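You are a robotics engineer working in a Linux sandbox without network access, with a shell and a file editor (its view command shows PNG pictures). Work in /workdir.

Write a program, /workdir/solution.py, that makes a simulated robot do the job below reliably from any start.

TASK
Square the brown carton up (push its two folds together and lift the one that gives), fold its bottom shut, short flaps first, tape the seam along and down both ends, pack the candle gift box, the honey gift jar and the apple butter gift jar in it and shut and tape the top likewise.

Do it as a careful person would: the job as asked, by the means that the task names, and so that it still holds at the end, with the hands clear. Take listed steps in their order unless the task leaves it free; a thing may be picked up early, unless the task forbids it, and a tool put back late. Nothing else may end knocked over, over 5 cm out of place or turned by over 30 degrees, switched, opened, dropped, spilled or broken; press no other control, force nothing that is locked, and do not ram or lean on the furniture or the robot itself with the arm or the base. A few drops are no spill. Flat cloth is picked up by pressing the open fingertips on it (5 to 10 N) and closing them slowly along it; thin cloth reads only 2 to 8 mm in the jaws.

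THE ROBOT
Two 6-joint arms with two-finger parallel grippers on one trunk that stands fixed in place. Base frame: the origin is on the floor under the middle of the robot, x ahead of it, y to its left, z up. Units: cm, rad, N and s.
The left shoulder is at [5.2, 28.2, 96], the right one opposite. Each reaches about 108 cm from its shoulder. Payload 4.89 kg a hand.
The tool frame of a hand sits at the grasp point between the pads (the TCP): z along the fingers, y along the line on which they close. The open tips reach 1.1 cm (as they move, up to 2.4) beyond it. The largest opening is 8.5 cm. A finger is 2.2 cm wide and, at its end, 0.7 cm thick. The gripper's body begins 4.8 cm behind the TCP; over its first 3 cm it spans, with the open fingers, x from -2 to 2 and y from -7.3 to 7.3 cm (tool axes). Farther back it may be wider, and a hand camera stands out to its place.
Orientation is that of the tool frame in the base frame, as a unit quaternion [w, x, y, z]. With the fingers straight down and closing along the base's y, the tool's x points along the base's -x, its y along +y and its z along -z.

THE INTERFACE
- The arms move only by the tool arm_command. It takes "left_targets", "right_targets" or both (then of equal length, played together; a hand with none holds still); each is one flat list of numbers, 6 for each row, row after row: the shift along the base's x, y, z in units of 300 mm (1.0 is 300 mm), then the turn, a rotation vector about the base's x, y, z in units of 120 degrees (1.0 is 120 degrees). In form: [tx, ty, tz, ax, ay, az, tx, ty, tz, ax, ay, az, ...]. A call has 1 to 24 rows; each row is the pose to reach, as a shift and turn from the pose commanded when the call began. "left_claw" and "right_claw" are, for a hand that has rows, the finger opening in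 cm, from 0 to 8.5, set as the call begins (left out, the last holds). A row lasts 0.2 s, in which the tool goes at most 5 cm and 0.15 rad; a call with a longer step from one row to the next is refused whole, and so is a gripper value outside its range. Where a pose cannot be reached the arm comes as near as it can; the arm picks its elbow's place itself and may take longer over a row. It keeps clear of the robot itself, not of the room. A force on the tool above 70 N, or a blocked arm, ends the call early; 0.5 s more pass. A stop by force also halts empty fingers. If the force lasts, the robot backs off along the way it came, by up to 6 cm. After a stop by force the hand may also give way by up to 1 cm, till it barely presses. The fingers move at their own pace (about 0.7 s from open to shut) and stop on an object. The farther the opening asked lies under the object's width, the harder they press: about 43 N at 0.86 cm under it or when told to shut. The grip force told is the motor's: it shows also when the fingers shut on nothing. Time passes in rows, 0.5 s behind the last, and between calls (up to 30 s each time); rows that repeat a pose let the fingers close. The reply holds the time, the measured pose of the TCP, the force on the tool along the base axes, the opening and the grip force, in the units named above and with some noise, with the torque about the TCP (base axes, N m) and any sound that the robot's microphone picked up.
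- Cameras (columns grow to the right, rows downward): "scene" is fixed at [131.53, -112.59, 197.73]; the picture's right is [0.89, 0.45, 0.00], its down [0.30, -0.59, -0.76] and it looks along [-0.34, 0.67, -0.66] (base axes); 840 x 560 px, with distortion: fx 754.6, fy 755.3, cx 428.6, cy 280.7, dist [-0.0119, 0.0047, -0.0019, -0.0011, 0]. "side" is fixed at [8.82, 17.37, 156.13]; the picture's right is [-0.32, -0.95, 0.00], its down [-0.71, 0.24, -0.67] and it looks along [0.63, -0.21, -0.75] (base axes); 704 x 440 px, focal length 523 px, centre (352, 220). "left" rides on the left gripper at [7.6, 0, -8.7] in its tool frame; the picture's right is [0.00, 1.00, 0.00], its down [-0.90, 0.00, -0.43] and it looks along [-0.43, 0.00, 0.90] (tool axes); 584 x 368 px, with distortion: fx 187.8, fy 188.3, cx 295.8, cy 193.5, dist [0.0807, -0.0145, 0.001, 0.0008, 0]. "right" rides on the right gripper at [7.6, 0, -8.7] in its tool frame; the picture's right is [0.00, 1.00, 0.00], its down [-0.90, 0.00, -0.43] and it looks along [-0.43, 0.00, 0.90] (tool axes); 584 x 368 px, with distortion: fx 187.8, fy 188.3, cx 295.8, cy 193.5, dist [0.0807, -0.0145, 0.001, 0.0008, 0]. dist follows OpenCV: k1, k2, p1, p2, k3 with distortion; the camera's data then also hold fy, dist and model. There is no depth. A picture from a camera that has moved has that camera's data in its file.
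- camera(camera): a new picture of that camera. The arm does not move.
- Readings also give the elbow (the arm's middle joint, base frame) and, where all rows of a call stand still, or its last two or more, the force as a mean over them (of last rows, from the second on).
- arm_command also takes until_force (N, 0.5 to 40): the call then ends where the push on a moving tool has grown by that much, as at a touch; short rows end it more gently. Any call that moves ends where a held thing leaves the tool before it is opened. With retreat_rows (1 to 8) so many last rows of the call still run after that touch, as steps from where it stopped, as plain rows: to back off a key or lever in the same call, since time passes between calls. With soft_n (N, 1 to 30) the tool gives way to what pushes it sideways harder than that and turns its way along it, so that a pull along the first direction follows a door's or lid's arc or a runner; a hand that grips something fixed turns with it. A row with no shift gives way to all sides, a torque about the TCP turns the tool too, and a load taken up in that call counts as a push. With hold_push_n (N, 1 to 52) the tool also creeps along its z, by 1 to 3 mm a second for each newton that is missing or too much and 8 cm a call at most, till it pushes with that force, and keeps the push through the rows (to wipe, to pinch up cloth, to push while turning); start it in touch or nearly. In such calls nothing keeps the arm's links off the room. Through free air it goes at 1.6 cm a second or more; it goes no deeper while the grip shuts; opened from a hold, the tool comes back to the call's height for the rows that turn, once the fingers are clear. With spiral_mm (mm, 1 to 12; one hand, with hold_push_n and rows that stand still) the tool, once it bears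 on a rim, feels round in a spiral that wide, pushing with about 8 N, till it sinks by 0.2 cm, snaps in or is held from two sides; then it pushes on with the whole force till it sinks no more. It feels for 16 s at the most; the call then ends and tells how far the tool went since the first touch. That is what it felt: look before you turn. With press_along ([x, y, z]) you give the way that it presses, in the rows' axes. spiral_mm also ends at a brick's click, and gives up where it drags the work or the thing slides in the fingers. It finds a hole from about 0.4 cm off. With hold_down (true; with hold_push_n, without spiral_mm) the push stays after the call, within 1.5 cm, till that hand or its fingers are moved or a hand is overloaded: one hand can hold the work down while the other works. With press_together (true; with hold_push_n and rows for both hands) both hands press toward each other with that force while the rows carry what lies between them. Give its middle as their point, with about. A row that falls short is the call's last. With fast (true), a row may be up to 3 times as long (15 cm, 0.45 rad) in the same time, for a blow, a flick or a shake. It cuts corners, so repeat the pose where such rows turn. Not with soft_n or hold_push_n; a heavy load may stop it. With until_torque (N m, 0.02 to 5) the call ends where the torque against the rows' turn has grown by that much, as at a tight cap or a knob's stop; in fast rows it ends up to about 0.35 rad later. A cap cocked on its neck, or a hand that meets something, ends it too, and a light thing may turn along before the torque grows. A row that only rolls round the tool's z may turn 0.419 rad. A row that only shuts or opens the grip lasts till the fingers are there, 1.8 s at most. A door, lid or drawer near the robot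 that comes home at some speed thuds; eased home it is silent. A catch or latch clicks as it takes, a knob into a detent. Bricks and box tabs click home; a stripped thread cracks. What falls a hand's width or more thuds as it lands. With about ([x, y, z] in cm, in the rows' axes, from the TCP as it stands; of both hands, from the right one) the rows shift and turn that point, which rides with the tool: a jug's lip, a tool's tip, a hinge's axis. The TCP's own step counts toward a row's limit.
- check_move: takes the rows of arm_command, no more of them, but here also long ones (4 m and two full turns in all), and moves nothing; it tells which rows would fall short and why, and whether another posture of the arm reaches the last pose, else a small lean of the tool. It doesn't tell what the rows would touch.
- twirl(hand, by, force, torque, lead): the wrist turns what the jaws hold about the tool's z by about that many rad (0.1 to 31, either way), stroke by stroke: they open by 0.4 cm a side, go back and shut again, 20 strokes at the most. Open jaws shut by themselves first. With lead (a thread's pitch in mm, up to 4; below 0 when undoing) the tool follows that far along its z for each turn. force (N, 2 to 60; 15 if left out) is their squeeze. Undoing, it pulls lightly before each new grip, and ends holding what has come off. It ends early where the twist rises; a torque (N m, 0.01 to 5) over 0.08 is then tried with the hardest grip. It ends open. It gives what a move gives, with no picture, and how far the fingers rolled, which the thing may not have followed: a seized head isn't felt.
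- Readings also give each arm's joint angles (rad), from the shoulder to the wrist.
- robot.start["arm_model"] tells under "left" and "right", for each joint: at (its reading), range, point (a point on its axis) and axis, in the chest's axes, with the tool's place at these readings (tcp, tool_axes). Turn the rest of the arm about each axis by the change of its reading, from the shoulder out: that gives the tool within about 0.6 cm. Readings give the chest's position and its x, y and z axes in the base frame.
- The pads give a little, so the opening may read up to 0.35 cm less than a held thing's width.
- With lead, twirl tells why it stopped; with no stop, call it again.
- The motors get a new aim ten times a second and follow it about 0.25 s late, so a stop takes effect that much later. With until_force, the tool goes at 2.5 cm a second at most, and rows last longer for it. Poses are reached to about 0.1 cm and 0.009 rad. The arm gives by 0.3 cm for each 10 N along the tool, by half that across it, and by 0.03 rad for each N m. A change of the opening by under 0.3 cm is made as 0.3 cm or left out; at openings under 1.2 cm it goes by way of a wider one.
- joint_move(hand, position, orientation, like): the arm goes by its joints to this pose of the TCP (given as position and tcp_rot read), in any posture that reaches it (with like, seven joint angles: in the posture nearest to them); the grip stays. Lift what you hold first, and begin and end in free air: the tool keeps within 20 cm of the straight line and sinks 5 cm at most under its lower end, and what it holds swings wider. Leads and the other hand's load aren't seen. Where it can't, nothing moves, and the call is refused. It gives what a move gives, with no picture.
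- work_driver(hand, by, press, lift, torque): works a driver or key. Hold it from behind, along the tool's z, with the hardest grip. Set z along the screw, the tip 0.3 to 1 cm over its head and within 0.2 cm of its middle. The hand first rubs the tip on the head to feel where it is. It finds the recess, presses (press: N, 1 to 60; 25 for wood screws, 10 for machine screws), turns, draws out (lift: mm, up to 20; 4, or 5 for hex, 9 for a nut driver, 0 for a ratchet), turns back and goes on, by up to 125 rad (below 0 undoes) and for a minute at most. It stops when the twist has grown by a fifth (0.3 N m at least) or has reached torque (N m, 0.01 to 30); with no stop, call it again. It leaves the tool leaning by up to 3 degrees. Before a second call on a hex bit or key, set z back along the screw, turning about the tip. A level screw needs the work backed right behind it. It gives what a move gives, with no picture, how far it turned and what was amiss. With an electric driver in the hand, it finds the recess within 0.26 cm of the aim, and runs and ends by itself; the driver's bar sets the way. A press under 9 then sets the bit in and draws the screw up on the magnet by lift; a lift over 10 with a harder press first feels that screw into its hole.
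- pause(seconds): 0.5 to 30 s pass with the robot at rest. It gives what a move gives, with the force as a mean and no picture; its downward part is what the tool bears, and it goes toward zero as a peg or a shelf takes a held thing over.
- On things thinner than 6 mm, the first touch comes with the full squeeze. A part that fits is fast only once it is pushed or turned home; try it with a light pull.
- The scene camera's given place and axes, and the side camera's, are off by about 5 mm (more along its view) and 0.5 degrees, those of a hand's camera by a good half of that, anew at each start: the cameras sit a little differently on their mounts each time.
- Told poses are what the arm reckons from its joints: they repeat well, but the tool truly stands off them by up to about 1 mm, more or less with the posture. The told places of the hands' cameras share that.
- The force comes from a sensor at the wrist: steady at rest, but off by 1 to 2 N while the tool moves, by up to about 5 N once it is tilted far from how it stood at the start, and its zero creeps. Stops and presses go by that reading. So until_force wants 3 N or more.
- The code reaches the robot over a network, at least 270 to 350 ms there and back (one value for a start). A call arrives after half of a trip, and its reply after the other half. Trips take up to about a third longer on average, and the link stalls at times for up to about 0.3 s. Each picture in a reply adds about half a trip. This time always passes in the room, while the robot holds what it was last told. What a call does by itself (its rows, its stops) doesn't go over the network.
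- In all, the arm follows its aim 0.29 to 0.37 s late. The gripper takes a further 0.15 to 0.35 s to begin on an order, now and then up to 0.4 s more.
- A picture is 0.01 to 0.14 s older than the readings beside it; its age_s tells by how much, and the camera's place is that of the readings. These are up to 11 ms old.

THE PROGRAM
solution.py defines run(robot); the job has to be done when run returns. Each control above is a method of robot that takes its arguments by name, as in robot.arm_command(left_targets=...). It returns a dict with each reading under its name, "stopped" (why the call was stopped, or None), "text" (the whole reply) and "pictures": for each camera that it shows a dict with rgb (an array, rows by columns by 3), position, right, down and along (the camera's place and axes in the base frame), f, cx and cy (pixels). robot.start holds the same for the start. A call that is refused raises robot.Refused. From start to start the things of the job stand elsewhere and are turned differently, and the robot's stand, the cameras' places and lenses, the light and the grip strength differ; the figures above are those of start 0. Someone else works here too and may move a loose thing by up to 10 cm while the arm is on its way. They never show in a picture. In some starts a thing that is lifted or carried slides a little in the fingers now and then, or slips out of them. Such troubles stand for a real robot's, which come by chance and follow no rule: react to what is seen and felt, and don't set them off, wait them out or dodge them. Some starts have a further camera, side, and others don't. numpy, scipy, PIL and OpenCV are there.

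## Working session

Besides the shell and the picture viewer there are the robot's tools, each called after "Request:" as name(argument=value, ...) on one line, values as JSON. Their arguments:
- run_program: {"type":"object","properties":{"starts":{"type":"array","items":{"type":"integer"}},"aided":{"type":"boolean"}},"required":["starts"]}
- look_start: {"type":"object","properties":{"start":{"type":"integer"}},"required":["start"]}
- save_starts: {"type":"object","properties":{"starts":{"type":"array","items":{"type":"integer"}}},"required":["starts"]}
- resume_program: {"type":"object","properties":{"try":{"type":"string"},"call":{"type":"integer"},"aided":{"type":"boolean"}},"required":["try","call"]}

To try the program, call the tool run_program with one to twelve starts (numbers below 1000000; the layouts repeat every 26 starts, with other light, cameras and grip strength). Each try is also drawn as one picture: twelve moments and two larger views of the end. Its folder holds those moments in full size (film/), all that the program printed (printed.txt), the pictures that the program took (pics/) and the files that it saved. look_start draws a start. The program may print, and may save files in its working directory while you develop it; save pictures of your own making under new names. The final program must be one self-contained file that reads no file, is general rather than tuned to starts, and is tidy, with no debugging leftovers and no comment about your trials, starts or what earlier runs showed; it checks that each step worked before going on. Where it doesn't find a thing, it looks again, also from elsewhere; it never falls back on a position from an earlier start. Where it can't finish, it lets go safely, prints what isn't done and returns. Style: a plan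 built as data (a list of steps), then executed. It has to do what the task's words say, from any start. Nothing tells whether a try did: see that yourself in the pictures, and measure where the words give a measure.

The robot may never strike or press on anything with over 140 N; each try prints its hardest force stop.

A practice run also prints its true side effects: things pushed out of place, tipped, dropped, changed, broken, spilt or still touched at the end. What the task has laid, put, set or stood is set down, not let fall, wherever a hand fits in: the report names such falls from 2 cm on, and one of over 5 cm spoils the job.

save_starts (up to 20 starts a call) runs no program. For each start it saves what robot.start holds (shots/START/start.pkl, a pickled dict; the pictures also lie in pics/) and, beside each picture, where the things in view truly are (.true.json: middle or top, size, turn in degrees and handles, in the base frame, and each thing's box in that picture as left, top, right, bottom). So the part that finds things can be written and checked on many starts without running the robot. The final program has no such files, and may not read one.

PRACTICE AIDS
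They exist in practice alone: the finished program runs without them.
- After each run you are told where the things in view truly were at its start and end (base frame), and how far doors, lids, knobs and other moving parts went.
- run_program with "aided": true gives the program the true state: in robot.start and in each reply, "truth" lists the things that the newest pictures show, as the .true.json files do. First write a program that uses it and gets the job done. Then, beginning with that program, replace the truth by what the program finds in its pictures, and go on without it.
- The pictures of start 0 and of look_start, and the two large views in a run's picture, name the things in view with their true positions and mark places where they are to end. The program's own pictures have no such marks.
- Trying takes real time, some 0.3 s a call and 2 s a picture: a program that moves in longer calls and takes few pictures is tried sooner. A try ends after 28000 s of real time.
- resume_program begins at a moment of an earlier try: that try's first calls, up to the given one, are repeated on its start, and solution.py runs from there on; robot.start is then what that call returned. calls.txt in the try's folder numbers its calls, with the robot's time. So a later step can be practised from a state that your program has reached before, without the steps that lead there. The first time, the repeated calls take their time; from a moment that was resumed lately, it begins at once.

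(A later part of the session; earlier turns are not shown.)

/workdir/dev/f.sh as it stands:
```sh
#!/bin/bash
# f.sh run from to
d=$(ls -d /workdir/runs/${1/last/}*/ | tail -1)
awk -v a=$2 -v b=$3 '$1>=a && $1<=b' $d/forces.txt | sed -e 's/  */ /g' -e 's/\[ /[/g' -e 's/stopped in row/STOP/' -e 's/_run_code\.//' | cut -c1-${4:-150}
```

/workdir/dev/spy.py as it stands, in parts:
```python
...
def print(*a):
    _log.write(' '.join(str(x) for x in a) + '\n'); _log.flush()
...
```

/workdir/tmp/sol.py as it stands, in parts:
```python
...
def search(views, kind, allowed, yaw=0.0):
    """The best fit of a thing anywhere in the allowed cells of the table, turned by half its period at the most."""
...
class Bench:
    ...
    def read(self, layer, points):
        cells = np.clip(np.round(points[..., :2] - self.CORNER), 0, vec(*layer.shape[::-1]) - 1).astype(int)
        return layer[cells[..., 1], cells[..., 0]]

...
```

```bash
cd /workdir; cat dev/spy.py; cat tmp/off.py; cat tmp/t6.py; for s in 7 8 10 11; do echo "## $s"; cat runs/055_start$s/log.txt | cut -c1-180 | grep -v '^  *inspect' | tail -32; done
```

```text
# ======== development only
import json, traceback, time as _time, builtins
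_log = open('log.txt', 'w')
def print(*a):
    _log.write(' '.join(str(x) for x in a) + '\n'); _log.flush()
TRUTH = {}; NOW = set(); CLOCK = [0, 0]
OPT = globals().get('OPT', {})
class Spy:
    def __init__(s, robot):
        s.r = robot; s.Refused = robot.Refused; s.start = dict(robot.start); s.note(robot.start)
        if OPT.get('noside', True): s.start['pictures'] = {k: v for k, v in s.start['pictures'].items() if k != 'side'}
        s.tl = open('truth.jsonl', 'w'); s.fl = open('forces.txt', 'w')
    def note(s, r):
        t = r.get('truth')
        if t:
            NOW.clear()
            for k in (t['things'] if isinstance(t, dict) else t): TRUTH[k['name']] = k; NOW.add(k['name'])
        CLOCK[0] = r.get('t', CLOCK[0])
    def __getattr__(s, name):
        def call(**kw):
            CLOCK[1] += 1
            r = getattr(s.r, name)(**kw); s.note(r)
            if name == 'camera':
                s.tl.write(json.dumps([CLOCK[1], kw['camera'], r.get('truth')]) + '\n'); s.tl.flush()
            else:
                who = [f.name for f in traceback.extract_stack() if f.name not in ('call', 'play', 'move', 'run', 'attempt', '<module>', 'wrapped', 'shift')][-2:]
                s.fl.write('%d %.0f %s ' % (CLOCK[1], r['t'], '.'.join(who)) + ' '.join('%s %s F%s w%.1f g%.0f' % (h[0], np.round(JOB.planner.work.local(vec(*r[h + '_position'])) if JOB.planner.work else r[h + '_position'], 1), np.round((JOB.planner.work.axes if JOB.planner.work else np.eye(3)) @ r[h + '_contact_force']).astype(int), r[h + '_grip_width'], r[h + '_grip_force']) for h in HANDS) + ' ' + str(r['stopped'] or '')[:60] + ' '.join(re.findall(r'heard:.*', r['text'])) + '\n'); s.fl.flush()
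                extra = [l for l in r['text'].split('\n') if 'out of reach' in l or 'thud' in l or 'snap' in l]
                if r['stopped'] and 'changed' not in r['stopped']: extra.append(r['stopped'])
                if r['stopped'] and 'left the tool' in r['stopped']: extra = ['SLIP z %.0f %.0f' % (r['left_position'][2] - 74, r['right_position'][2] - 74)] + extra[:-1]
                if extra and extra != ['heard: snap']: print('   !!', CLOCK[1], '.'.join(who), [e[:110] for e in extra])
                big = max(norm(r[h + '_contact_force']) for h in HANDS)
                if big > 30 and 'open_up' not in who: print('   force', CLOCK[1], '.'.join(who), round(big))
            return r
        return call
def tflaps(side):
    return [round(TRUTH.get('brown carton %s %s flap' % (s, side), {}).get('now', -999)) for s in ('left', 'right', 'front', 'back')]
def carton_truth(kind):
    c = TRUTH.get('brown carton')
    if not c: return None
    sp = Spot(*c['centre'][:2], c['yaw'])
    if kind is FLAT: return sp.step(7.5)
    if kind is TUBE: return sp
    b = TRUTH.get('brown carton back wall'); l = TRUTH.get('brown carton left wall'); r = TRUTH.get('brown carton right wall')
    for a, bb, along in ((l, r, 0), (c, b, 90)):
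        if a and bb and a['name'] in NOW and bb['name'] in NOW and not (along and kind is LYING):
            d = vec(*bb['centre']) - a['centre']
            return Spot(*((vec(*bb['centre']) + a['centre']) / 2)[:2], bearing(d) + along)
def err(m):
    t = None
    if m.kind.name == 'carton': t = carton_truth(m.kind)
    elif m.kind is GUN and 'red tape gun' in NOW:
        g = TRUTH['red tape gun']; t = Spot(*g['centre'][:2], g['yaw']).step(-9.3, -2.1)
    elif m.kind.name in TRUTH: t = Spot(*TRUTH[m.kind.name]['centre'][:2], TRUTH[m.kind.name]['yaw'])
    e = '' if t is None else 'err %.1f %.1f %.0f' % (*m.spot.local(t.p)[:2], wrap(t.yaw - m.spot.yaw, 180) if m.kind.period else 0)
    if m.kind is TUBE: e += ' wall %s' % TRUTH.get('brown carton right wall', {}).get('now')
    if m.kind is BOTTOM_UP or m.kind is UPRIGHT: e += ' %s' % tflaps('bottom' if m.kind is BOTTOM_UP else 'top')
    return e
KN = {id(FLAT): 'flat', id(TUBE): 'tube', id(LYING): 'lying', id(BOTTOM_UP): 'botup', id(UPRIGHT): 'upright'}
def show(m): return '%s %.1f %.1f %.0f %s s%.2f%s %s' % (KN.get(id(m.kind), m.kind.name[:6]), *m.spot.p[:2], wrap(m.spot.yaw), [round(x) for x in m.extras] or '', m.score, '' if m.sound else '!', err(m))
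_keep = Eyes.keep
def keep(s, m):
    if m.sound: print('   see', CLOCK[1], show(m))
    _keep(s, m)
Eyes.keep = keep
_seek = Eyes.seek
def seek(s, views, *kinds):
    ok = _seek(s, views, *kinds)
    if not ok or len(s.known) == 5: print('   seek', CLOCK[1], kinds[0].name, ok)
    return ok
Eyes.seek = seek
_choose = Planner.choose
def choose(s):
    try: _choose(s)
    finally: print('   square %.0f %.0f %.0f m%.1f work %.0f %.0f %.0f m%.1f' % (*s.square.p[:2], s.square.yaw, s.squaring_margins(s.square).min(), *s.work.p[:2], s.work.yaw, s.making_margins(s.work).min()))
Planner.choose = choose
_attempt = Job.attempt
def attempt(s, step):
    print('==', step.what, 'call', CLOCK[1], 't %.0f' % CLOCK[0])
    if OPT.get('until') == step.what: return False
    return _attempt(s, step)
Job.attempt = attempt
_init = Job.__init__
def init(s, robot):
    global JOB
    JOB = s; _init(s, robot)
Job.__init__ = init
_run = run
def run(robot):
    try: _run(Spy(robot))
    except Exception: print(traceback.format_exc()[-700:])
import pickle, glob
def _kinds(): return [k for k in globals().values() if isinstance(k, Kind)]
def _sp(s): return s and (s.p[0], s.p[1], s.yaw)
def _ps(t): return t and Spot(*t)
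def dump(j, what):
    ks = _kinds(); p = j.planner
    pickle.dump(dict(what=what, bench={k: v for k, v in j.bench.__dict__.items() if k != 'roofs'}, known={n: ([k is m.kind for k in ks].index(True), _sp(m.spot), m.extras) for n, m in j.eyes.known.items()},
                     plan=(_sp(p.square), _sp(p.work), p.busy), home=_sp(j.gun.home), origin=_sp(getattr(j.gun, 'origin', None)), packed=j.gifts.packed), open('state_%d.pkl' % CLOCK[1], 'wb'))
def restore(j):
    t, c = OPT['resume']; d = pickle.load(open(glob.glob('/workdir/runs/%s*/state_%d.pkl' % (t, c))[0], 'rb')); ks = _kinds()
    j.bench.__dict__.update(d['bench']); CLOCK[1] = c
    for n, (k, s, e) in d['known'].items(): j.eyes.known[n] = Match(ks[k], _ps(s), e, 0, False)
    j.planner.square, j.planner.work, j.planner.busy = _ps(d['plan'][0]), _ps(d['plan'][1]), d['plan'][2]
    j.gun.home = _ps(d['home']); j.gifts.packed = d['packed']
    if d.get('origin'): j.gun.origin = _ps(d['origin'])
    return d['what']
_attempt2 = Job.attempt
def attempt2(s, step):
    if OPT.get('resume'):
        if 'what' not in OPT: OPT['what'] = restore(s)
        if step.what != OPT['what']: return True
        del OPT['resume']
        if 'experiment' in globals(): experiment(s); return False
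    dump(s, step.what)
    return _attempt2(s, step)
Job.attempt = attempt2
from sol import *
import pickle,json,glob,os,sys,time
from PIL import Image
import sol
KS=[k for k in vars(sol).values() if isinstance(k,Kind)]
def rundir(r): return sorted(glob.glob('/workdir/runs/%s*'%r))[-1]
def state(r,c=None):
    fs=sorted(glob.glob(rundir(r)+'/state_*.pkl'),key=lambda f:int(f.split('_')[-1][:-4]))
    f=fs[-1] if c is None else rundir(r)+'/state_%d.pkl'%c
    d=pickle.load(open(f,'rb')); b=Bench(); b.__dict__.update(d['bench'])
    e=Eyes.__new__(Eyes); e.bench=b; e.known={n:Match(KS[k],Spot(*s),x,0,False) for n,(k,s,x) in d['known'].items()}
    p=Planner(e,b)
    if d['plan'][0]: p.square,p.work,p.busy=Spot(*d['plan'][0]),Spot(*d['plan'][1]),d['plan'][2]
    return b,e,p
def picfiles(r):
    return sorted((f for f in glob.glob(rundir(r)+'/pics/*.png') if not os.path.basename(f).startswith('000')),key=lambda f:int(os.path.basename(f).split('_')[0]))
def calls(r): return [json.loads(l) for l in open(rundir(r)+'/truth.jsonl')]
def pic(f):
    d=json.load(open(f[:-4]+'.json')); d['rgb']=np.array(Image.open(f).convert('RGB')); return d
def views(r,b,lo,hi=None):
    """views by the spy's call numbers"""
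    out=[]
    for f,c in zip(picfiles(r)[-len(calls(r)):],calls(r)):
        if lo<=c[0]<=(hi or lo):
            v=View(pic(f),b,1.0 if c[1] in HANDS else 0.3); v.file=f; v.truth=c[2]; out.append(v)
    return out
def sh(m): return '%s %.1f %.1f %.0f %s s%.2f%s'%(m.kind.name[:6],*m.spot.p[:2],wrap(m.spot.yaw),[round(x) for x in m.extras],m.score,'' if m.sound else '!')
from off import *
r=sys.argv[1]; lo,hi=int(sys.argv[2]),int(sys.argv[3]); sc=float(sys.argv[4]) if len(sys.argv)>4 else 0.8; cols=int(sys.argv[5]) if len(sys.argv)>5 else 3
ims=[]
for f,c in zip(picfiles(r)[-len(calls(r)):],calls(r)):
    if lo<=c[0]<=hi:
        im=cv2.imread(f); im=cv2.resize(im,(int(584*sc),int(368*sc)),interpolation=cv2.INTER_AREA if sc<1 else cv2.INTER_CUBIC)
        cv2.putText(im,'%d %s'%(c[0],c[1]),(5,18),0,0.6,(0,255,255),2); ims.append(im)
while len(ims)%cols: ims.append(ims[0]*0)
cv2.imwrite('a.png',np.vstack([np.hstack(ims[i:i+cols]) for i in range(0,len(ims),cols)]))
## 7
   seek 10 apple butter gift jar True
== choose where to work call 10 t 11
   square 78 -10 -45 m3.8 work 69 -5 -45 m2.7
== clear the way call 10 t 11
   see 13 honey  54.5 8.4 0  s0.78 err 0.3 0.3 0
clear the way: the honey gift jar is no longer under the hand
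   see 21 honey  50.0 17.1 0  s0.81 err 0.4 -0.0 0
   seek 21 honey gift jar True
   see 23 honey  50.1 16.8 0  s0.78 err 0.3 0.3 0
   see 36 honey  60.0 23.8 0  s0.77 err 0.2 0.4 0
   see 39 candle 77.9 8.7 -129  s0.54 err -0.5 -0.3 0
   see 52 candle 88.2 19.8 30  s0.53 err 0.4 0.4 0
   see 55 apple  65.7 1.4 0  s0.90 err 0.1 0.4 0
   see 68 apple  73.9 25.8 0  s0.91 err 0.1 0.4 0
== square the carton call 68 t 129
   see 72 flat 87.5 -23.1 -37  s0.74 err 0.1 0.1 -1
   see 75 flat 87.5 -23.1 -37  s0.75 err 0.1 0.1 -1
   see 84 flat 78.3 -10.0 -45  s0.86 err 0.1 0.3 -0
   see 104 tube 71.4 -3.0 -45 [91] s0.65 err 0.1 0.1 0 wall 91.9
== turn it bottom up call 104 t 239
   see 107 tube 71.3 -3.0 -45 [91] s0.64 err 0.1 0.1 -0 wall 91.9
   see 117 botup 68.9 -5.0 -46 [0, 20, 0, -2] s0.67 err -0.1 0.3 -0 [0, 0, 0, 0]
== fold the short bottom flaps call 117 t 272
   see 120 botup 68.8 -5.0 -46 [0, 22, 0, -2] s0.68 err 0.0 0.3 -0 [0, 0, 0, 0]
== fold the long bottom flaps call 127 t 317
   see 130 botup 69.0 -5.1 -46 [90, 90, 0, -2] s0.68 err 0.1 0.3 -0 [93, 90, 0, 0]
fold the long bottom flaps: a pose is out of reach
   see 133 botup 69.0 -5.1 -46 [90, 90, 0, -2] s0.68 err 0.1 0.3 -0 [93, 90, 0, 0]
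fold the long bottom flaps: a pose is out of reach
   see 136 botup 69.0 -5.1 -46 [90, 90, 0, -2] s0.68 err 0.1 0.3 -0 [93, 90, 0, 0]
fold the long bottom flaps: a pose is out of reach
Not done: fold the long bottom flaps; tape the bottom; lay the carton on its side; stand it on its bottom; spread the long top flaps; pack the candle gift box; pack the honey gift 
## 8
   see 10 tape g 101.9 -49.3 54  s0.39 
   see 10 candle 55.5 15.2 94  s0.41 err -0.4 -0.1 1
   see 10 honey  52.1 -13.1 0  s0.47 err 0.4 0.2 0
   see 10 apple  49.4 2.8 0  s0.69 err 0.1 -0.4 0
   seek 10 apple butter gift jar True
== choose where to work call 10 t 12
   square 81 -15 -53 m3.9 work 68 -9 -41 m3.8
== clear the way call 10 t 12
   see 13 candle 55.9 15.1 95  s0.47 err -0.2 0.3 0
   see 26 candle 56.1 24.2 0  s0.50 err 0.1 -0.2 0
   see 29 apple  49.4 2.8 0  s0.77 err 0.1 -0.4 0
   see 42 apple  38.2 8.2 0  s0.77 err -0.1 -0.3 0
   see 45 honey  52.1 -12.6 0  s0.73 err 0.4 -0.3 0
   see 58 honey  40.2 22.2 0  s0.67 err 0.2 -0.4 0
== square the carton call 58 t 115
   see 62 flat 82.0 -16.9 -46  s0.85 err 0.1 -0.1 1
   see 65 flat 82.0 -16.9 -46  s0.85 err 0.1 -0.1 1
   see 73 flat 80.7 -15.5 -53  s0.86 err 0.1 -0.0 1
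   see 93 tube 75.4 -7.4 -53 [89] s0.81 err -0.3 -0.3 -0 wall 90.7
== turn it bottom up call 93 t 218
   see 96 tube 75.4 -7.4 -53 [89] s0.81 err -0.3 -0.3 -0 wall 90.7
   see 106 botup 68.3 -9.3 -43 [0, 32, 2, 0] s0.80 err -0.5 -0.3 0 [0, 0, 0, 0]
== fold the short bottom flaps call 106 t 251
   see 109 botup 68.4 -9.3 -42 [0, 32, 0, 1] s0.79 err -0.5 -0.3 -0 [0, 0, 0, 0]
== fold the long bottom flaps call 116 t 295
   see 119 botup 69.1 -9.9 -42 [90, 90, -2, 0] s0.79 err -0.6 -0.3 -0 [94, 88, 0, 0]
fold the long bottom flaps: a pose is out of reach
   see 122 botup 69.1 -9.9 -42 [90, 90, 0, 1] s0.79 err -0.6 -0.3 -0 [94, 88, 0, 0]
fold the long bottom flaps: a pose is out of reach
   see 125 botup 69.1 -9.9 -42 [90, 90, 0, 0] s0.80 err -0.6 -0.3 -0 [94, 88, 0, 0]
fold the long bottom flaps: a pose is out of reach
Not done: fold the long bottom flaps; tape the bottom; lay the carton on its side; stand it on its bottom; spread the long top flaps; pack the candle gift box; pack the honey gift 
## 10
   see 109 botup 66.9 -9.9 -42 [0, 34, 8, 0] s0.78 err -0.0 -0.0 -0 [0, 0, 0, 0]
== fold the long bottom flaps call 116 t 291
   see 119 botup 66.8 -9.8 -41 [90, 90, 4, 0] s0.75 err -0.2 -0.1 -0 [89, 93, 0, 0]
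== tape the bottom call 126 t 342
   see 129 botup 67.0 -9.5 -41 [82, 68, 56, 56] s0.80 err -0.1 -0.1 -0 [89, 93, 53, 53]
   tape 0.39 [0.03 0.03]
   see 131 tape g 111.3 -44.6 61  s0.73 err -0.1 -0.4 1
   see 141 tape g 104.8 -43.9 18  s0.76 err 0.1 -0.1 1
   see 143 tape g 105.0 -43.4 19  s0.71 err -0.3 -0.5 0
   see 150 botup 67.4 -9.8 -41 [82, 84, 56, 56] s0.87 err -0.6 -0.1 -0 [89, 93, 53, 53]
   force 189 lay_strip.roll 34
   force 190 lay_strip.roll 33
   force 191 lay_strip.roll 41
   force 192 lay_strip.roll 43
   force 193 lay_strip.roll 40
   force 195 tape.lay_strip 37
   force 196 tape.lay_strip 31
   force 197 tape.lay_strip 35
   force 200 tape.lay_strip 31
   force 201 tape.lay_strip 35
   force 202 tape.lay_strip 37
   force 203 tape.lay_strip 38
   force 204 tape.lay_strip 41
   see 217 botup 70.7 -10.3 -22 [82, 70, 90, 53] s0.78 err -0.1 -0.2 1 [90, 93, 90, 90]
   see 220 botup 70.7 -10.3 -21 [80, 78, 62, 86] s0.91 err -0.1 -0.2 0 [90, 93, 90, 90]
   tape 0.75 [0.02 0.38]
tape the bottom: the tape does not run along the seam and down both ends
   see 225 botup 70.7 -10.3 -20 [80, 78, 56, 86] s0.89 err -0.1 -0.2 -0 [90, 93, 90, 90]
tape the bottom: a pose is out of reach
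   see 230 botup 70.8 -10.4 -20 [80, 78, 56, 86] s0.90 err -0.2 -0.2 -0 [90, 93, 90, 90]
tape the bottom: a pose is out of reach
Not done: tape the bottom; lay the carton on its side; stand it on its bottom; spread the long top flaps; pack the candle gift box; pack the honey gift jar; pack the apple butter g
## 11
== pack the candle gift box call 216 t 567
   see 219 upright 66.8 -9.8 -44 [40, -22, -40, -37] s0.75 err -0.0 -0.1 0 [0, 0, -44, -44]
   see 223 candle 46.0 25.8 1  s0.48 err -0.1 0.2 -1
   in carton 0.25
== pack the honey gift jar call 237 t 619
   see 241 upright 66.8 -9.8 -44 [-30, -31, -40, -38] s0.72 err 0.1 -0.1 0 [0, 0, -44, -44]
   see 245 honey  63.8 26.6 0  s0.64 err 0.2 0.2 0
   in carton 0.88
== pack the apple butter gift jar call 258 t 671
   see 262 upright 66.8 -9.8 -44 [-30, -31, -40, -38] s0.71 err 0.1 -0.1 0 [0, 0, -44, -44]
   see 266 apple  38.0 9.9 0  s0.75 err 0.1 0.1 0
   in carton 0.87
== fold the short top flaps call 280 t 725
   see 284 upright 66.8 -9.8 -44 [-30, -31, -40, -38] s0.71 err 0.1 -0.1 0 [0, 0, -44, -44]
== fold the long top flaps call 291 t 773
   see 294 upright 66.8 -9.8 -44 [90, 90, -48, -38] s0.67 err 0.1 -0.1 0 [91, 90, -44, -44]
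== tape the top call 303 t 835
   see 306 upright 66.6 -9.9 -44 [90, 90, 56, 56] s0.85 err 0.0 0.1 -1 [90, 90, 53, 53]
   tape 0.33 [0.   0.02]
   see 309 tape g 128.6 -29.5 140  s0.64 err -0.1 -0.3 2
   seek 309 tape gun True
   see 311 tape g 128.9 -29.4 140  s0.64 err 0.0 -0.0 2
tape the top: a pose is out of reach
   see 316 upright 66.6 -9.9 -44 [90, 90, 56, 56] s0.84 err 0.0 0.1 -1 [90, 90, 53, 53]
   tape 0.26 [0.01 0.02]
   see 318 tape g 129.0 -29.3 140  s0.66 err 0.0 0.1 2
tape the top: a pose is out of reach
   see 323 upright 66.6 -9.9 -44 [90, 90, 56, 56] s0.84 err 0.0 0.1 -1 [90, 90, 53, 53]
   tape 0.33 [0.01 0.01]
   see 325 tape g 128.9 -29.3 139  s0.65 err -0.0 0.0 3
tape the top: a pose is out of reach
Not done: tape the top
```

```bash
cd /workdir; dev/f.sh 055_start10 151 208 170; echo; dev/f.sh 055_start12 165 215 130 | grep -E 'lay_strip|roll' | head -45
```

```text
151 408 gauge.travel l [-19.1 0. 29.7] F[-1 -1 0] w8.5 g0 r [28.5 1.3 22. ] F[-3 -1 -6] w2.2 g44 
152 410 gauge.travel l [-19.1 0. 29.7] F[0 -1 0] w8.5 g0 r [22.2 -0.4 24. ] F[-4 -2 -6] w2.2 g44 
153 414 gauge.feel l [-19.1 0. 29.7] F[0 -1 0] w8.5 g0 r [22.2 -0.3 21. ] F[-4 -2 -4] w2.2 g44 STOP 13 (right hand): the force on the tool change
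154 415 tape.gauge l [-19.1 0. 29.7] F[0 -1 -1] w8.5 g0 r [22.1 -0.3 24. ] F[-4 -2 -6] w2.2 g44 
156 418 shut_flaps.travel l [-3.1 0.1 30. ] F[0 0 0] w8.5 g0 r [22.1 -0.3 24. ] F[-4 -1 -6] w2.2 g44 
157 422 tape.shut_flaps l [-3.1 0.2 24.9] F[0 -1 0] w8.5 g0 r [22.1 -0.3 24. ] F[-4 -2 -6] w2.2 g43 
158 424 tape.shut_flaps l [-3.2 0.1 24.5] F[0 -1 1] w8.5 g0 r [22.1 -0.3 24. ] F[-4 -1 -6] w2.2 g44 
159 425 tape.shut_flaps l [-3.2 0.2 24.4] F[0 0 0] w7.3 g0 r [22.1 -0.3 24. ] F[-4 -1 -6] w2.2 g43 
160 427 tape.shut_flaps l [-3.4 0.1 24.1] F[1 -1 2] w6.2 g1 r [22.1 -0.3 24. ] F[-4 -1 -6] w2.2 g44 
161 430 tape.shut_flaps l [-3.6 0.1 23.5] F[-1 -1 2] w5.2 g1 r [22.1 -0.3 24. ] F[-4 -1 -6] w2.2 g44 
162 431 tape.shut_flaps l [-3.6 0.1 22.6] F[-1 0 6] w3.9 g0 r [22.1 -0.3 24. ] F[-4 -1 -6] w2.2 g44 
163 433 tape.shut_flaps l [-3.6 0.1 21.7] F[1 0 7] w3.8 g0 r [22.1 -0.3 24. ] F[-4 -2 -6] w2.2 g44 
164 435 tape.lay_strip l [-3.6 0.1 21.7] F[1 0 6] w3.8 g0 r [18.9 -0.3 33.1] F[-4 -2 -6] w2.2 g44 
165 439 lay_strip.feel l [-3.6 0.1 21.9] F[-2 -1 5] w3.8 g0 r [15.4 -0.3 33.2] F[-2 -2 -6] w2.2 g44 STOP 14 (right hand): the force on the tool changeheard: rip
166 440 tape.lay_strip l [-3.6 0.1 21.5] F[-1 -1 8] w3.8 g0 r [15.4 -0.3 33.2] F[-2 -2 -6] w2.2 g44 
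167 441 lay_strip.roll l [-3.7 0.1 21.4] F[-5 -1 8] w3.8 g0 r [14.8 -0.3 33.1] F[3 -2 -6] w2.2 g44 
168 443 lay_strip.roll l [-3.6 0.1 21.4] F[-5 -1 8] w3.8 g0 r [14.8 -0.3 33.1] F[3 -2 -6] w2.2 g44 
169 444 lay_strip.roll l [-3.6 0.1 21.4] F[-5 -1 8] w3.8 g0 r [14.9 -0.2 34.2] F[2 -2 -7] w2.2 g44 
170 446 lay_strip.roll l [-3.6 0. 21.4] F[-4 -1 8] w3.8 g1 r [14.8 -0.3 36. ] F[2 -2 -7] w2.2 g44 heard: rip
171 448 lay_strip.roll l [-3.6 0. 21.4] F[-4 -1 8] w3.8 g0 r [14.8 -0.2 37.4] F[2 -2 -7] w2.2 g44 heard: rip
172 451 tape.lay_strip l [-3.6 0. 21.3] F[-3 -1 6] w3.8 g0 r [13.7 -0.3 39.8] F[-1 -2 1] w2.2 g45 heard: rip
173 452 lay_strip.roll l [-3.6 0.1 21.3] F[-3 0 6] w3.8 g0 r [13.7 -0.2 39.8] F[-3 -1 2] w2.2 g44 
174 454 lay_strip.roll l [-3.6 0.1 21.3] F[-3 0 6] w3.8 g0 r [12.3 -0.3 39.8] F[-3 -1 2] w2.2 g44 
175 456 lay_strip.roll l [-3.6 0.1 21.3] F[-3 0 6] w3.8 g0 r [9.8 -0.3 39.8] F[-3 -2 1] w2.2 g44 heard: rip
176 458 lay_strip.roll l [-3.6 0.1 21.3] F[-3 0 6] w3.8 g0 r [6.8 -0.3 39.8] F[-3 -2 2] w2.2 g44 heard: rip
177 460 tape.lay_strip l [-3.6 0. 24. ] F[0 -1 -1] w3.8 g0 r [6.8 -0.3 39.8] F[-3 -2 2] w2.2 g43 
178 462 tape.lay_strip l [-11.6 10.1 27. ] F[0 -1 -1] w3.8 g0 r [6.8 -0.3 39.8] F[-3 -2 2] w2.2 g44 
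179 468 lay_strip.swing l [-9.9 13.5 24.7] F[0 -2 -1] w0.0 g34 r [6.8 -0.3 39.7] F[-3 -2 2] w2.2 g44 
180 469 tape.lay_strip l [-4.9 7.6 22.2] F[0 -2 -1] w0.0 g34 r [6.8 -0.3 39.7] F[-3 -1 2] w2.2 g44 heard: rip
181 472 tape.lay_strip l [-5. 7.5 20.8] F[-1 -4 21] w0.0 g33 r [6.7 -0.3 39.7] F[-3 -1 1] w2.2 g44 
182 475 lay_strip.roll l [-5. 7.6 20.8] F[-1 -3 21] w0.0 g33 r [0.9 -0.3 40. ] F[-3 -2 2] w2.2 g44 heard: rip
183 478 lay_strip.roll l [-5. 7.6 20.8] F[-1 -3 21] w0.0 g34 r [-5.2 -0.3 39.9] F[-3 -1 1] w2.2 g44 heard: rip, rip
184 481 lay_strip.roll l [-5. 7.6 20.8] F[-1 -2 21] w0.0 g33 r [-11. -0.3 39.3] F[-3 -1 1] w2.2 g44 heard: rip
185 484 lay_strip.roll l [-5. 7.6 20.8] F[-1 -3 21] w0.0 g34 r [-15.5 -0.3 38.6] F[-4 -1 1] w2.2 g44 heard: rip, rip
186 486 lay_strip.roll l [-5. 7.6 20.8] F[-1 -3 21] w0.0 g33 r [-18.9 -0.3 38. ] F[-3 -1 0] w2.2 g44 heard: rip
187 492 tape.lay_strip l [-5. 7.6 20.8] F[-1 -2 21] w0.0 g33 r [-26.2 -0.3 33.7] F[-6 0 -1] w2.2 g44 
188 494 tape.lay_strip l [-5. 7.6 20.8] F[2 -2 20] w0.0 g34 r [-27.5 -0.4 32.3] F[-21 0 19] w2.2 g44 
189 496 lay_strip.roll l [-4.9 7.6 20.8] F[4 -2 20] w0.0 g32 r [-27. -0.5 32.6] F[-27 0 21] w2.2 g44 
190 497 lay_strip.roll l [-4.9 7.6 20.8] F[5 -2 20] w0.0 g33 r [-27. -0.5 32.6] F[-26 0 20] w2.2 g44 
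191 498 lay_strip.roll l [-4.8 7.6 20.8] F[9 -1 19] w0.0 g33 r [-27.1 -0.6 32. ] F[-30 -2 28] w2.2 g44 
192 500 lay_strip.roll l [-4.8 7.6 20.8] F[10 -1 19] w0.0 g33 r [-27.1 -0.6 30.9] F[-31 -1 30] w2.4 g44 
193 501 lay_strip.roll l [-4.8 7.4 20.8] F[11 -4 18] w0.0 g33 r [-27.2 -0.6 29.7] F[-30 0 27] w2.7 g43 
194 502 lay_strip.roll l [-4.8 7.4 20.7] F[9 -4 18] w0.0 g33 r [-26.9 -0.5 28.4] F[-21 1 19] w3.0 g44 
195 504 tape.lay_strip l [-4.8 7.3 20.7] F[10 -6 17] w0.0 g33 r [-26.2 -0.6 29.6] F[-29 0 23] w3.0 g43 
196 506 tape.lay_strip l [-4.8 7.4 20.6] F[8 -5 15] w0.0 g34 r [-24.9 -0.5 30.4] F[-22 -1 22] w3.1 g44 
197 508 tape.lay_strip l [-4.8 7.3 20.6] F[6 -7 14] w0.0 g33 r [-24.4 -0.5 31. ] F[-25 -1 24] w3.1 g44 
198 509 tape.lay_strip l [-4.9 7.4 20.4] F[5 -5 12] w0.0 g33 r [-23.5 -0.5 31.2] F[-16 -1 20] w3.1 g44 
199 510 tape.lay_strip l [-4.9 7.4 20.4] F[6 -4 12] w0.0 g33 r [-23.3 -0.5 31.6] F[-19 -1 22] w3.1 g43 
200 511 tape.lay_strip l [-4.9 7.4 20.4] F[6 -5 12] w0.0 g33 r [-23.1 -0.5 31.8] F[-21 -1 23] w3.1 g44 
201 513 tape.lay_strip l [-4.9 7.4 20.4] F[6 -4 11] w0.0 g33 r [-22.8 -0.5 32.1] F[-22 0 27] w3.1 g44 
202 514 tape.lay_strip l [-4.9 7.4 20.4] F[5 -4 11] w0.0 g32 r [-22.6 -0.4 32.4] F[-24 0 27] w3.1 g44 
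203 515 tape.lay_strip l [-4.9 7.4 20.4] F[6 -4 11] w0.0 g33 r [-22.3 -0.4 32.6] F[-26 0 28] w3.1 g44 
204 516 tape.lay_strip l [-4.9 7.4 20.4] F[6 -4 11] w0.0 g34 r [-22.1 -0.4 32.8] F[-27 0 30] w3.1 g44 
205 520 tape.lay_strip l [-4.9 7.5 20.5] F[1 -3 13] w0.0 g34 r [-35.2 -0.3 31.2] F[-4 -1 -6] w2.2 g44 heard: snap
206 522 tape.lay_strip l [-5. 7.5 23.8] F[0 -2 -1] w0.0 g33 r [-35.2 -0.3 31.2] F[-4 -1 -6] w2.2 g44 
207 524 tape.lay_strip l [-5. 19.5 29.8] F[1 -2 -1] w0.0 g33 r [-35.2 -0.3 31.2] F[-4 -1 -6] w2.2 g44 
208 529 tape.lay_strip l [-4.9 19.5 29.8] F[1 -2 -1] w0.0 g33 r [20.1 -0.3 44.8] F[-4 -2 -6] w2.2 g44 

166 421 tape.lay_strip l [-3.8 -0.1 21.7] F[1 1 6] w3.7 g0 r [18.7 -0.2 33.3] F[2 0 -6] w2.2 g37 
167 425 lay_strip.feel l [-3.8 -0.1 21.9] F[-1 0 5] w3.7 g0 r [15.4 -0.3 33.4] F[3 0 -4] w2.2 g37 STOP 14 (right hand): the force 
168 426 tape.lay_strip l [-3.8 -0.1 21.4] F[0 1 7] w3.7 g0 r [15.4 -0.2 33.3] F[4 0 -5] w2.2 g37 
169 427 lay_strip.roll l [-3.9 -0.1 21.4] F[-4 1 6] w3.7 g0 r [14.8 -0.2 33.3] F[9 0 -4] w2.2 g36 heard: rip
170 428 lay_strip.roll l [-3.9 -0.1 21.4] F[-4 1 7] w3.7 g0 r [14.8 -0.2 33.3] F[9 0 -4] w2.2 g37 
171 430 lay_strip.roll l [-3.9 -0.1 21.4] F[-3 1 7] w3.7 g0 r [14.8 -0.2 34.3] F[8 0 -6] w2.2 g37 
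172 431 lay_strip.roll l [-3.9 -0.1 21.4] F[-4 1 7] w3.7 g0 r [14.8 -0.2 36.1] F[8 0 -6] w2.2 g37 heard: rip
173 433 lay_strip.roll l [-3.9 -0.1 21.4] F[-4 1 7] w3.7 g0 r [14.8 -0.2 37.6] F[8 0 -6] w2.2 g37 heard: rip
174 436 tape.lay_strip l [-3.9 -0.1 21.4] F[-3 2 6] w3.7 g0 r [13.8 -0.2 39.8] F[7 0 0] w2.2 g37 heard: rip
175 437 lay_strip.roll l [-3.9 -0.1 21.3] F[-3 1 6] w3.7 g0 r [13.7 -0.2 39.8] F[8 0 1] w2.2 g37 
176 439 lay_strip.roll l [-3.8 -0.1 21.3] F[-3 1 5] w3.7 g0 r [12. -0.2 39.9] F[4 0 3] w2.2 g37 heard: rip
177 441 lay_strip.roll l [-3.8 -0.1 21.3] F[-2 1 5] w3.7 g0 r [9.5 -0.3 39.9] F[4 0 4] w2.2 g37 heard: rip
178 443 lay_strip.roll l [-3.8 -0.1 21.3] F[-3 1 5] w3.7 g0 r [6.5 -0.3 39.9] F[3 0 2] w2.2 g37 heard: rip
179 445 tape.lay_strip l [-3.8 -0.1 24. ] F[1 1 -1] w3.7 g0 r [6.5 -0.3 39.9] F[3 1 3] w2.2 g37 
180 447 tape.lay_strip l [-11.9 9.8 27.1] F[1 0 0] w3.7 g0 r [6.5 -0.3 39.9] F[3 1 3] w2.2 g37 
181 452 lay_strip.swing l [-10.5 13.2 24.7] F[0 3 -2] w0.0 g30 r [6.5 -0.4 39.9] F[3 1 3] w2.2 g37 
182 454 tape.lay_strip l [-5.4 7.2 22.3] F[-1 3 -1] w0.0 g29 r [6.5 -0.4 39.9] F[2 1 3] w2.2 g37 
183 457 tape.lay_strip l [-5.4 7.3 20.7] F[-5 1 19] w0.0 g30 r [6.4 -0.4 39.9] F[3 1 2] w2.2 g36 
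184 460 lay_strip.roll l [-5.4 7.3 20.7] F[-4 1 19] w0.0 g30 r [0.6 -0.4 40.2] F[3 0 3] w2.2 g37 heard: rip
185 463 lay_strip.roll l [-5.4 7.3 20.7] F[-4 1 19] w0.0 g30 r [-5.6 -0.6 40. ] F[3 0 3] w2.2 g37 heard: rip, rip
186 466 lay_strip.roll l [-5.4 7.3 20.7] F[-4 1 19] w0.0 g30 r [-11.3 -0.7 39.5] F[3 0 2] w2.2 g37 heard: rip
187 468 lay_strip.roll l [-5.4 7.3 20.7] F[-4 1 19] w0.0 g30 r [-15.9 -0.8 38.8] F[3 0 1] w2.2 g37 heard: rip, rip
188 470 lay_strip.roll l [-5.4 7.3 20.7] F[-4 2 19] w0.0 g30 r [-19.2 -0.8 38.2] F[3 0 1] w2.2 g37 heard: rip
189 476 tape.lay_strip l [-5.4 7.3 20.7] F[-3 1 19] w0.0 g30 r [-26.6 -1. 33.8] F[-1 -1 2] w2.2 g37 
190 478 tape.lay_strip l [-5.4 7.3 20.7] F[-4 1 20] w0.0 g30 r [-27.4 -1. 31.3] F[-1 -1 -4] w2.2 g36 heard: rip
191 480 lay_strip.roll l [-5.3 7.3 20.7] F[2 2 19] w0.0 g29 r [-26.8 -1. 31.5] F[-7 0 -4] w2.2 g37 heard: rip
192 481 lay_strip.roll l [-5.3 7.3 20.7] F[2 2 19] w0.0 g30 r [-26.8 -1. 31.5] F[-7 0 -4] w2.2 g37 
193 482 lay_strip.roll l [-5.3 7.3 20.7] F[3 2 18] w0.0 g30 r [-26.7 -1. 30.5] F[-7 -1 -3] w2.2 g37 
194 483 lay_strip.roll l [-5.3 7.3 20.7] F[3 2 18] w0.0 g30 r [-26.7 -1. 29.5] F[-7 -1 -3] w2.2 g36 heard: rip
195 485 lay_strip.roll l [-5.3 7.3 20.7] F[2 1 18] w0.0 g30 r [-26.7 -1. 28.4] F[-6 0 -4] w2.2 g37 
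196 486 lay_strip.roll l [-5.3 7.3 20.7] F[3 2 18] w0.0 g30 r [-26.7 -1. 27.6] F[-7 -1 -3] w2.2 g37 
197 488 tape.lay_strip l [-5.3 7.3 20.7] F[3 2 19] w0.0 g30 r [-25.7 -1. 28.4] F[-5 -1 -4] w2.2 g38 
198 490 tape.lay_strip l [-5.3 7.3 20.7] F[3 2 18] w0.0 g30 r [-24.6 -0.9 29.4] F[-5 -1 -5] w2.2 g37 
199 491 tape.lay_strip l [-5.3 7.3 20.7] F[3 2 19] w0.0 g30 r [-24. -0.9 29.8] F[-4 -1 -5] w2.2 g37 
200 492 tape.lay_strip l [-5.3 7.3 20.7] F[3 2 19] w0.0 g29 r [-23.5 -0.9 30.2] F[-6 0 -4] w2.2 g36 heard: snap
201 494 tape.lay_strip l [-5.3 7.3 20.7] F[2 2 18] w0.0 g30 r [-27.1 -0.9 30.3] F[3 0 -5] w2.2 g37 
202 496 tape.lay_strip l [-5.4 7.3 23.8] F[-1 3 -2] w0.0 g30 r [-27.1 -0.9 30.3] F[3 -1 -5] w2.2 g37 
203 497 tape.lay_strip l [-5.6 19.3 29.8] F[-1 2 -1] w0.0 g30 r [-27.1 -0.9 30.3] F[2 -1 -5] w2.2 g37 
204 502 tape.lay_strip l [-5.5 19.3 29.8] F[-1 2 0] w0.0 g29 r [19.9 -0.1 44.9] F[3 0 -6] w2.2 g37 
```

```bash
cd /workdir; cat > tmp/t10.py <<'E'
import re,glob,sys
for d in sorted(glob.glob('/workdir/runs/05[3-9]*')+glob.glob('/workdir/runs/0[6-9]*')):
    if len(sys.argv)>1 and d.split('/')[-1]<sys.argv[1]: continue
    L=open(d+'/forces.txt').read().split('\n'); log=open(d+'/log.txt').read().split('\n')
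    def R(l):
        m=re.search(r' r \[([^\]]*)\] F\[([^\]]*)\]',l); return [float(x) for x in m[1].split()],[float(x) for x in m[2].split()]
    for i,l in enumerate(L):
        if 'lay_strip.feel' in l:
            c=int(l.split()[0]); far=R(l)[0][0]
            e=[x for x in log if re.match(r'   see (\d+) (botup|upright)',x) and int(x.split()[1])<c]
            errs=[re.search(r'err (\S+)',x)[1] if 'err' in x else '?' for x in e[-2:]]
            try:
                k=[j for j in range(i,i+40) if 'lay_strip.roll' in L[j] and R(L[j])[0][0]<far-38][0]
                rest=R(L[k-1])[1]; p,f=R(L[k+1]); f2=R(L[k-2])[1]
                print(d[-11:],c,'err',errs,'span %.1f'%(far-p[0]),'clear %.1f'%(p[0]-R(L[k-1])[0][0]),'F',f[0]-rest[0],'rest',rest,'corner',f2)
            except Exception as x: print(d[-11:],c,x)
E
python3 tmp/t10.py
```

```text
/053_start0 147 err ['0.2', '-0.6'] span 41.9 clear 0.6 F -5.0 rest [0.0, 1.0, -6.0] corner [0.0, 0.0, 0.0]
/053_start0 334 err ['0.1', '-0.5'] span 41.8 clear 0.5 F -7.0 rest [1.0, 0.0, -6.0] corner [2.0, 0.0, -4.0]
/053_start1 161 err ['-0.2', '-0.6'] span 41.6 clear 0.6 F -4.0 rest [-5.0, -3.0, -3.0] corner [-5.0, -3.0, 2.0]
/053_start1 345 err ['-0.2', '-0.4'] span 41.6 clear 0.5 F -5.0 rest [-3.0, -3.0, -3.0] corner [-1.0, -3.0, -3.0]
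053_start14 152 err ['0.0', '0.0'] span 41.6 clear 0.5 F -6.0 rest [-1.0, 3.0, -6.0] corner [0.0, 3.0, -6.0]
053_start14 344 err ['0.0', '0.2'] span 41.5 clear 0.7 F -5.0 rest [1.0, 3.0, -6.0] corner [1.0, 3.0, -6.0]
/054_start2 172 err ['0.3', '0.2'] span 42.1 clear 0.8 F -3.0 rest [2.0, 0.0, 0.0] corner [3.0, 0.0, 0.0]
/054_start2 363 err ['0.3', '0.2'] span 42.0 clear 0.7 F -4.0 rest [2.0, 1.0, 1.0] corner [3.0, 1.0, 0.0]
/054_start3 167 err ['0.3', '0.2'] span 42.2 clear 0.6 F -6.0 rest [-1.0, 3.0, -5.0] corner [0.0, 3.0, -5.0]
/054_start3 357 err ['0.2', '0.3'] span 42.2 clear 0.8 F -3.0 rest [0.0, 3.0, -5.0] corner [0.0, 3.0, -5.0]
/054_start4 174 err ['-0.2', '-0.4'] span 42.1 clear 1.0 F 1.0 rest [-20.0, 1.0, 22.0] corner [-6.0, 0.0, 8.0]
/054_start4 365 err ['-0.2', '-0.2'] span 41.8 clear 0.6 F -6.0 rest [-1.0, 0.0, -3.0] corner [-1.0, 0.0, -3.0]
/054_start5 162 err ['-0.1', '-0.5'] span 41.6 clear 0.6 F -6.0 rest [-4.0, -2.0, -3.0] corner [-5.0, -2.0, 2.0]
/054_start5 352 err ['-0.1', '-0.2'] span 41.6 clear 0.5 F -7.0 rest [-1.0, -2.0, -4.0] corner [-1.0, -2.0, -3.0]
/054_start6 177 err ['0.2', '-0.0'] span 42.3 clear 0.6 F -6.0 rest [-3.0, 1.0, -6.0] corner [-2.0, 1.0, -6.0]
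/054_start6 379 err ['0.2', '0.1'] span 42.0 clear 0.8 F -5.0 rest [-2.0, 2.0, -6.0] corner [-1.0, 1.0, -6.0]
055_start10 165 err ['-0.1', '-0.6'] span 42.4 clear 0.5 F -5.0 rest [-21.0, 0.0, 19.0] corner [-6.0, 0.0, -1.0]
055_start11 138 err ['0.1', '-0.4'] span 41.6 clear 0.6 F -6.0 rest [-2.0, 0.0, -7.0] corner [-3.0, 0.0, 0.0]
055_start12 167 err ['0.3', '-0.4'] span 42.2 clear 0.6 F -6.0 rest [-1.0, -1.0, -4.0] corner [-1.0, -1.0, 2.0]
055_start12 381 err ['0.3', '-0.2'] span 42.1 clear 0.6 F -6.0 rest [2.0, -2.0, -4.0] corner [2.0, -1.0, -4.0]
055_start13 172 err ['0.1', '-0.4'] span 41.9 clear 0.5 F -5.0 rest [-4.0, -3.0, -4.0] corner [-3.0, -3.0, -2.0]
055_start13 371 err ['0.1', '-0.2'] span 42.1 clear 0.5 F -7.0 rest [-2.0, -3.0, -4.0] corner [-1.0, -3.0, -4.0]
055_start15 175 err ['0.0', '-0.2'] span 41.4 clear 0.6 F -7.0 rest [0.0, -4.0, -4.0] corner [-1.0, -4.0, -3.0]
055_start15 372 err ['0.1', '-0.1'] span 41.8 clear 0.7 F -4.0 rest [0.0, -4.0, -4.0] corner [1.0, -4.0, -4.0]
/055_start9 165 err ['0.1', '0.1'] span 41.9 clear 0.6 F -6.0 rest [2.0, -1.0, -4.0] corner [2.0, -1.0, -4.0]
/055_start9 360 err ['-0.0', '0.1'] span 41.8 clear 0.7 F -5.0 rest [2.0, -1.0, -4.0] corner [2.0, -1.0, -4.0]
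```

```bash
cd /workdir; grep -H -E "SLIP|slid" runs/*/log.txt | cut -c1-170; ls runs/055_start11; cat runs/055_start11/printed.txt | tail -5; grep -n "" runs/055_start11/calls.txt | sed -n '176,184p' | cut -c1-200; dev/f.sh 055_start11 174 186 170
```

```text
runs/055_start11/log.txt:   !! 176 put_back.travel ['SLIP z 30 21', 'heard: thud']
runs/055_start12/log.txt:   !! 262 set_down.travel ['SLIP z 24 34', 'heard: thud']
calls.txt
film
film.png
forces.txt
log.txt
pics
printed.txt
solution.py
state_0.pkl
state_10.pkl
state_109.pkl
state_182.pkl
state_195.pkl
state_208.pkl
state_216.pkl
state_237.pkl
state_258.pkl
state_280.pkl
state_291.pkl
state_303.pkl
state_42.pkl
state_76.pkl
state_89.pkl
state_99.pkl
truth.jsonl
176:176 466.2 s arm_command
177:177 467.6 s arm_command
178:178 470.2 s arm_command
179:179 476.1 s arm_command
180:180 478.9 s arm_command
181:181 479.3 s camera
182:182 479.8 s camera
183:183 481.9 s arm_command
184:184 482.3 s camera
174 457 tape.lay_strip l [-5.5 18.5 29.9] F[-1 -6 0] w0.0 g28 r [-26.8 -1.8 30.2] F[1 0 -7] w2.2 g36 
175 462 tape.lay_strip l [-5.5 18.5 29.9] F[-1 -5 0] w0.0 g28 r [20. -0.8 44.8] F[2 1 -6] w2.2 g35 
176 466 put_back.travel l [-5.5 18.5 29.9] F[-1 -5 1] w0.0 g28 r [38.4 4.3 21.4] F[1 1 -1] w0.0 g28 STOP 19 (right hand): the held thing left the toolheard: thud
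177 468 let_go.back_off l [-5.5 18.5 32. ] F[-1 -5 0] w0.0 g28 r [38.4 4.3 21.4] F[1 1 -2] w0.0 g29 
178 470 let_go.back_off l [-5.5 18.5 32. ] F[-1 -5 0] w0.0 g28 r [38.4 4.3 31.9] F[1 1 -2] w0.0 g29 
179 476 inspect.travel l [-14.6 1.5 25.2] F[-1 -3 0] w8.5 g0 r [24.9 2.4 25.2] F[1 0 1] w8.5 g0 
180 479 inspect.travel l [-18.7 -1.2 25.5] F[-2 -3 0] w8.5 g0 r [19.3 -0.4 25.4] F[0 1 1] w8.5 g0 
183 482 inspect.travel l [-19.2 -1.8 31.6] F[-2 -3 -1] w8.5 g0 r [17.6 -1.8 31.6] F[0 0 1] w8.5 g0 
186 487 carry.travel l [-18.9 -2.4 22.2] F[-3 -4 -1] w6.0 g0 r [18.8 -1.8 22.5] F[1 1 0] w0.0 g29 
```

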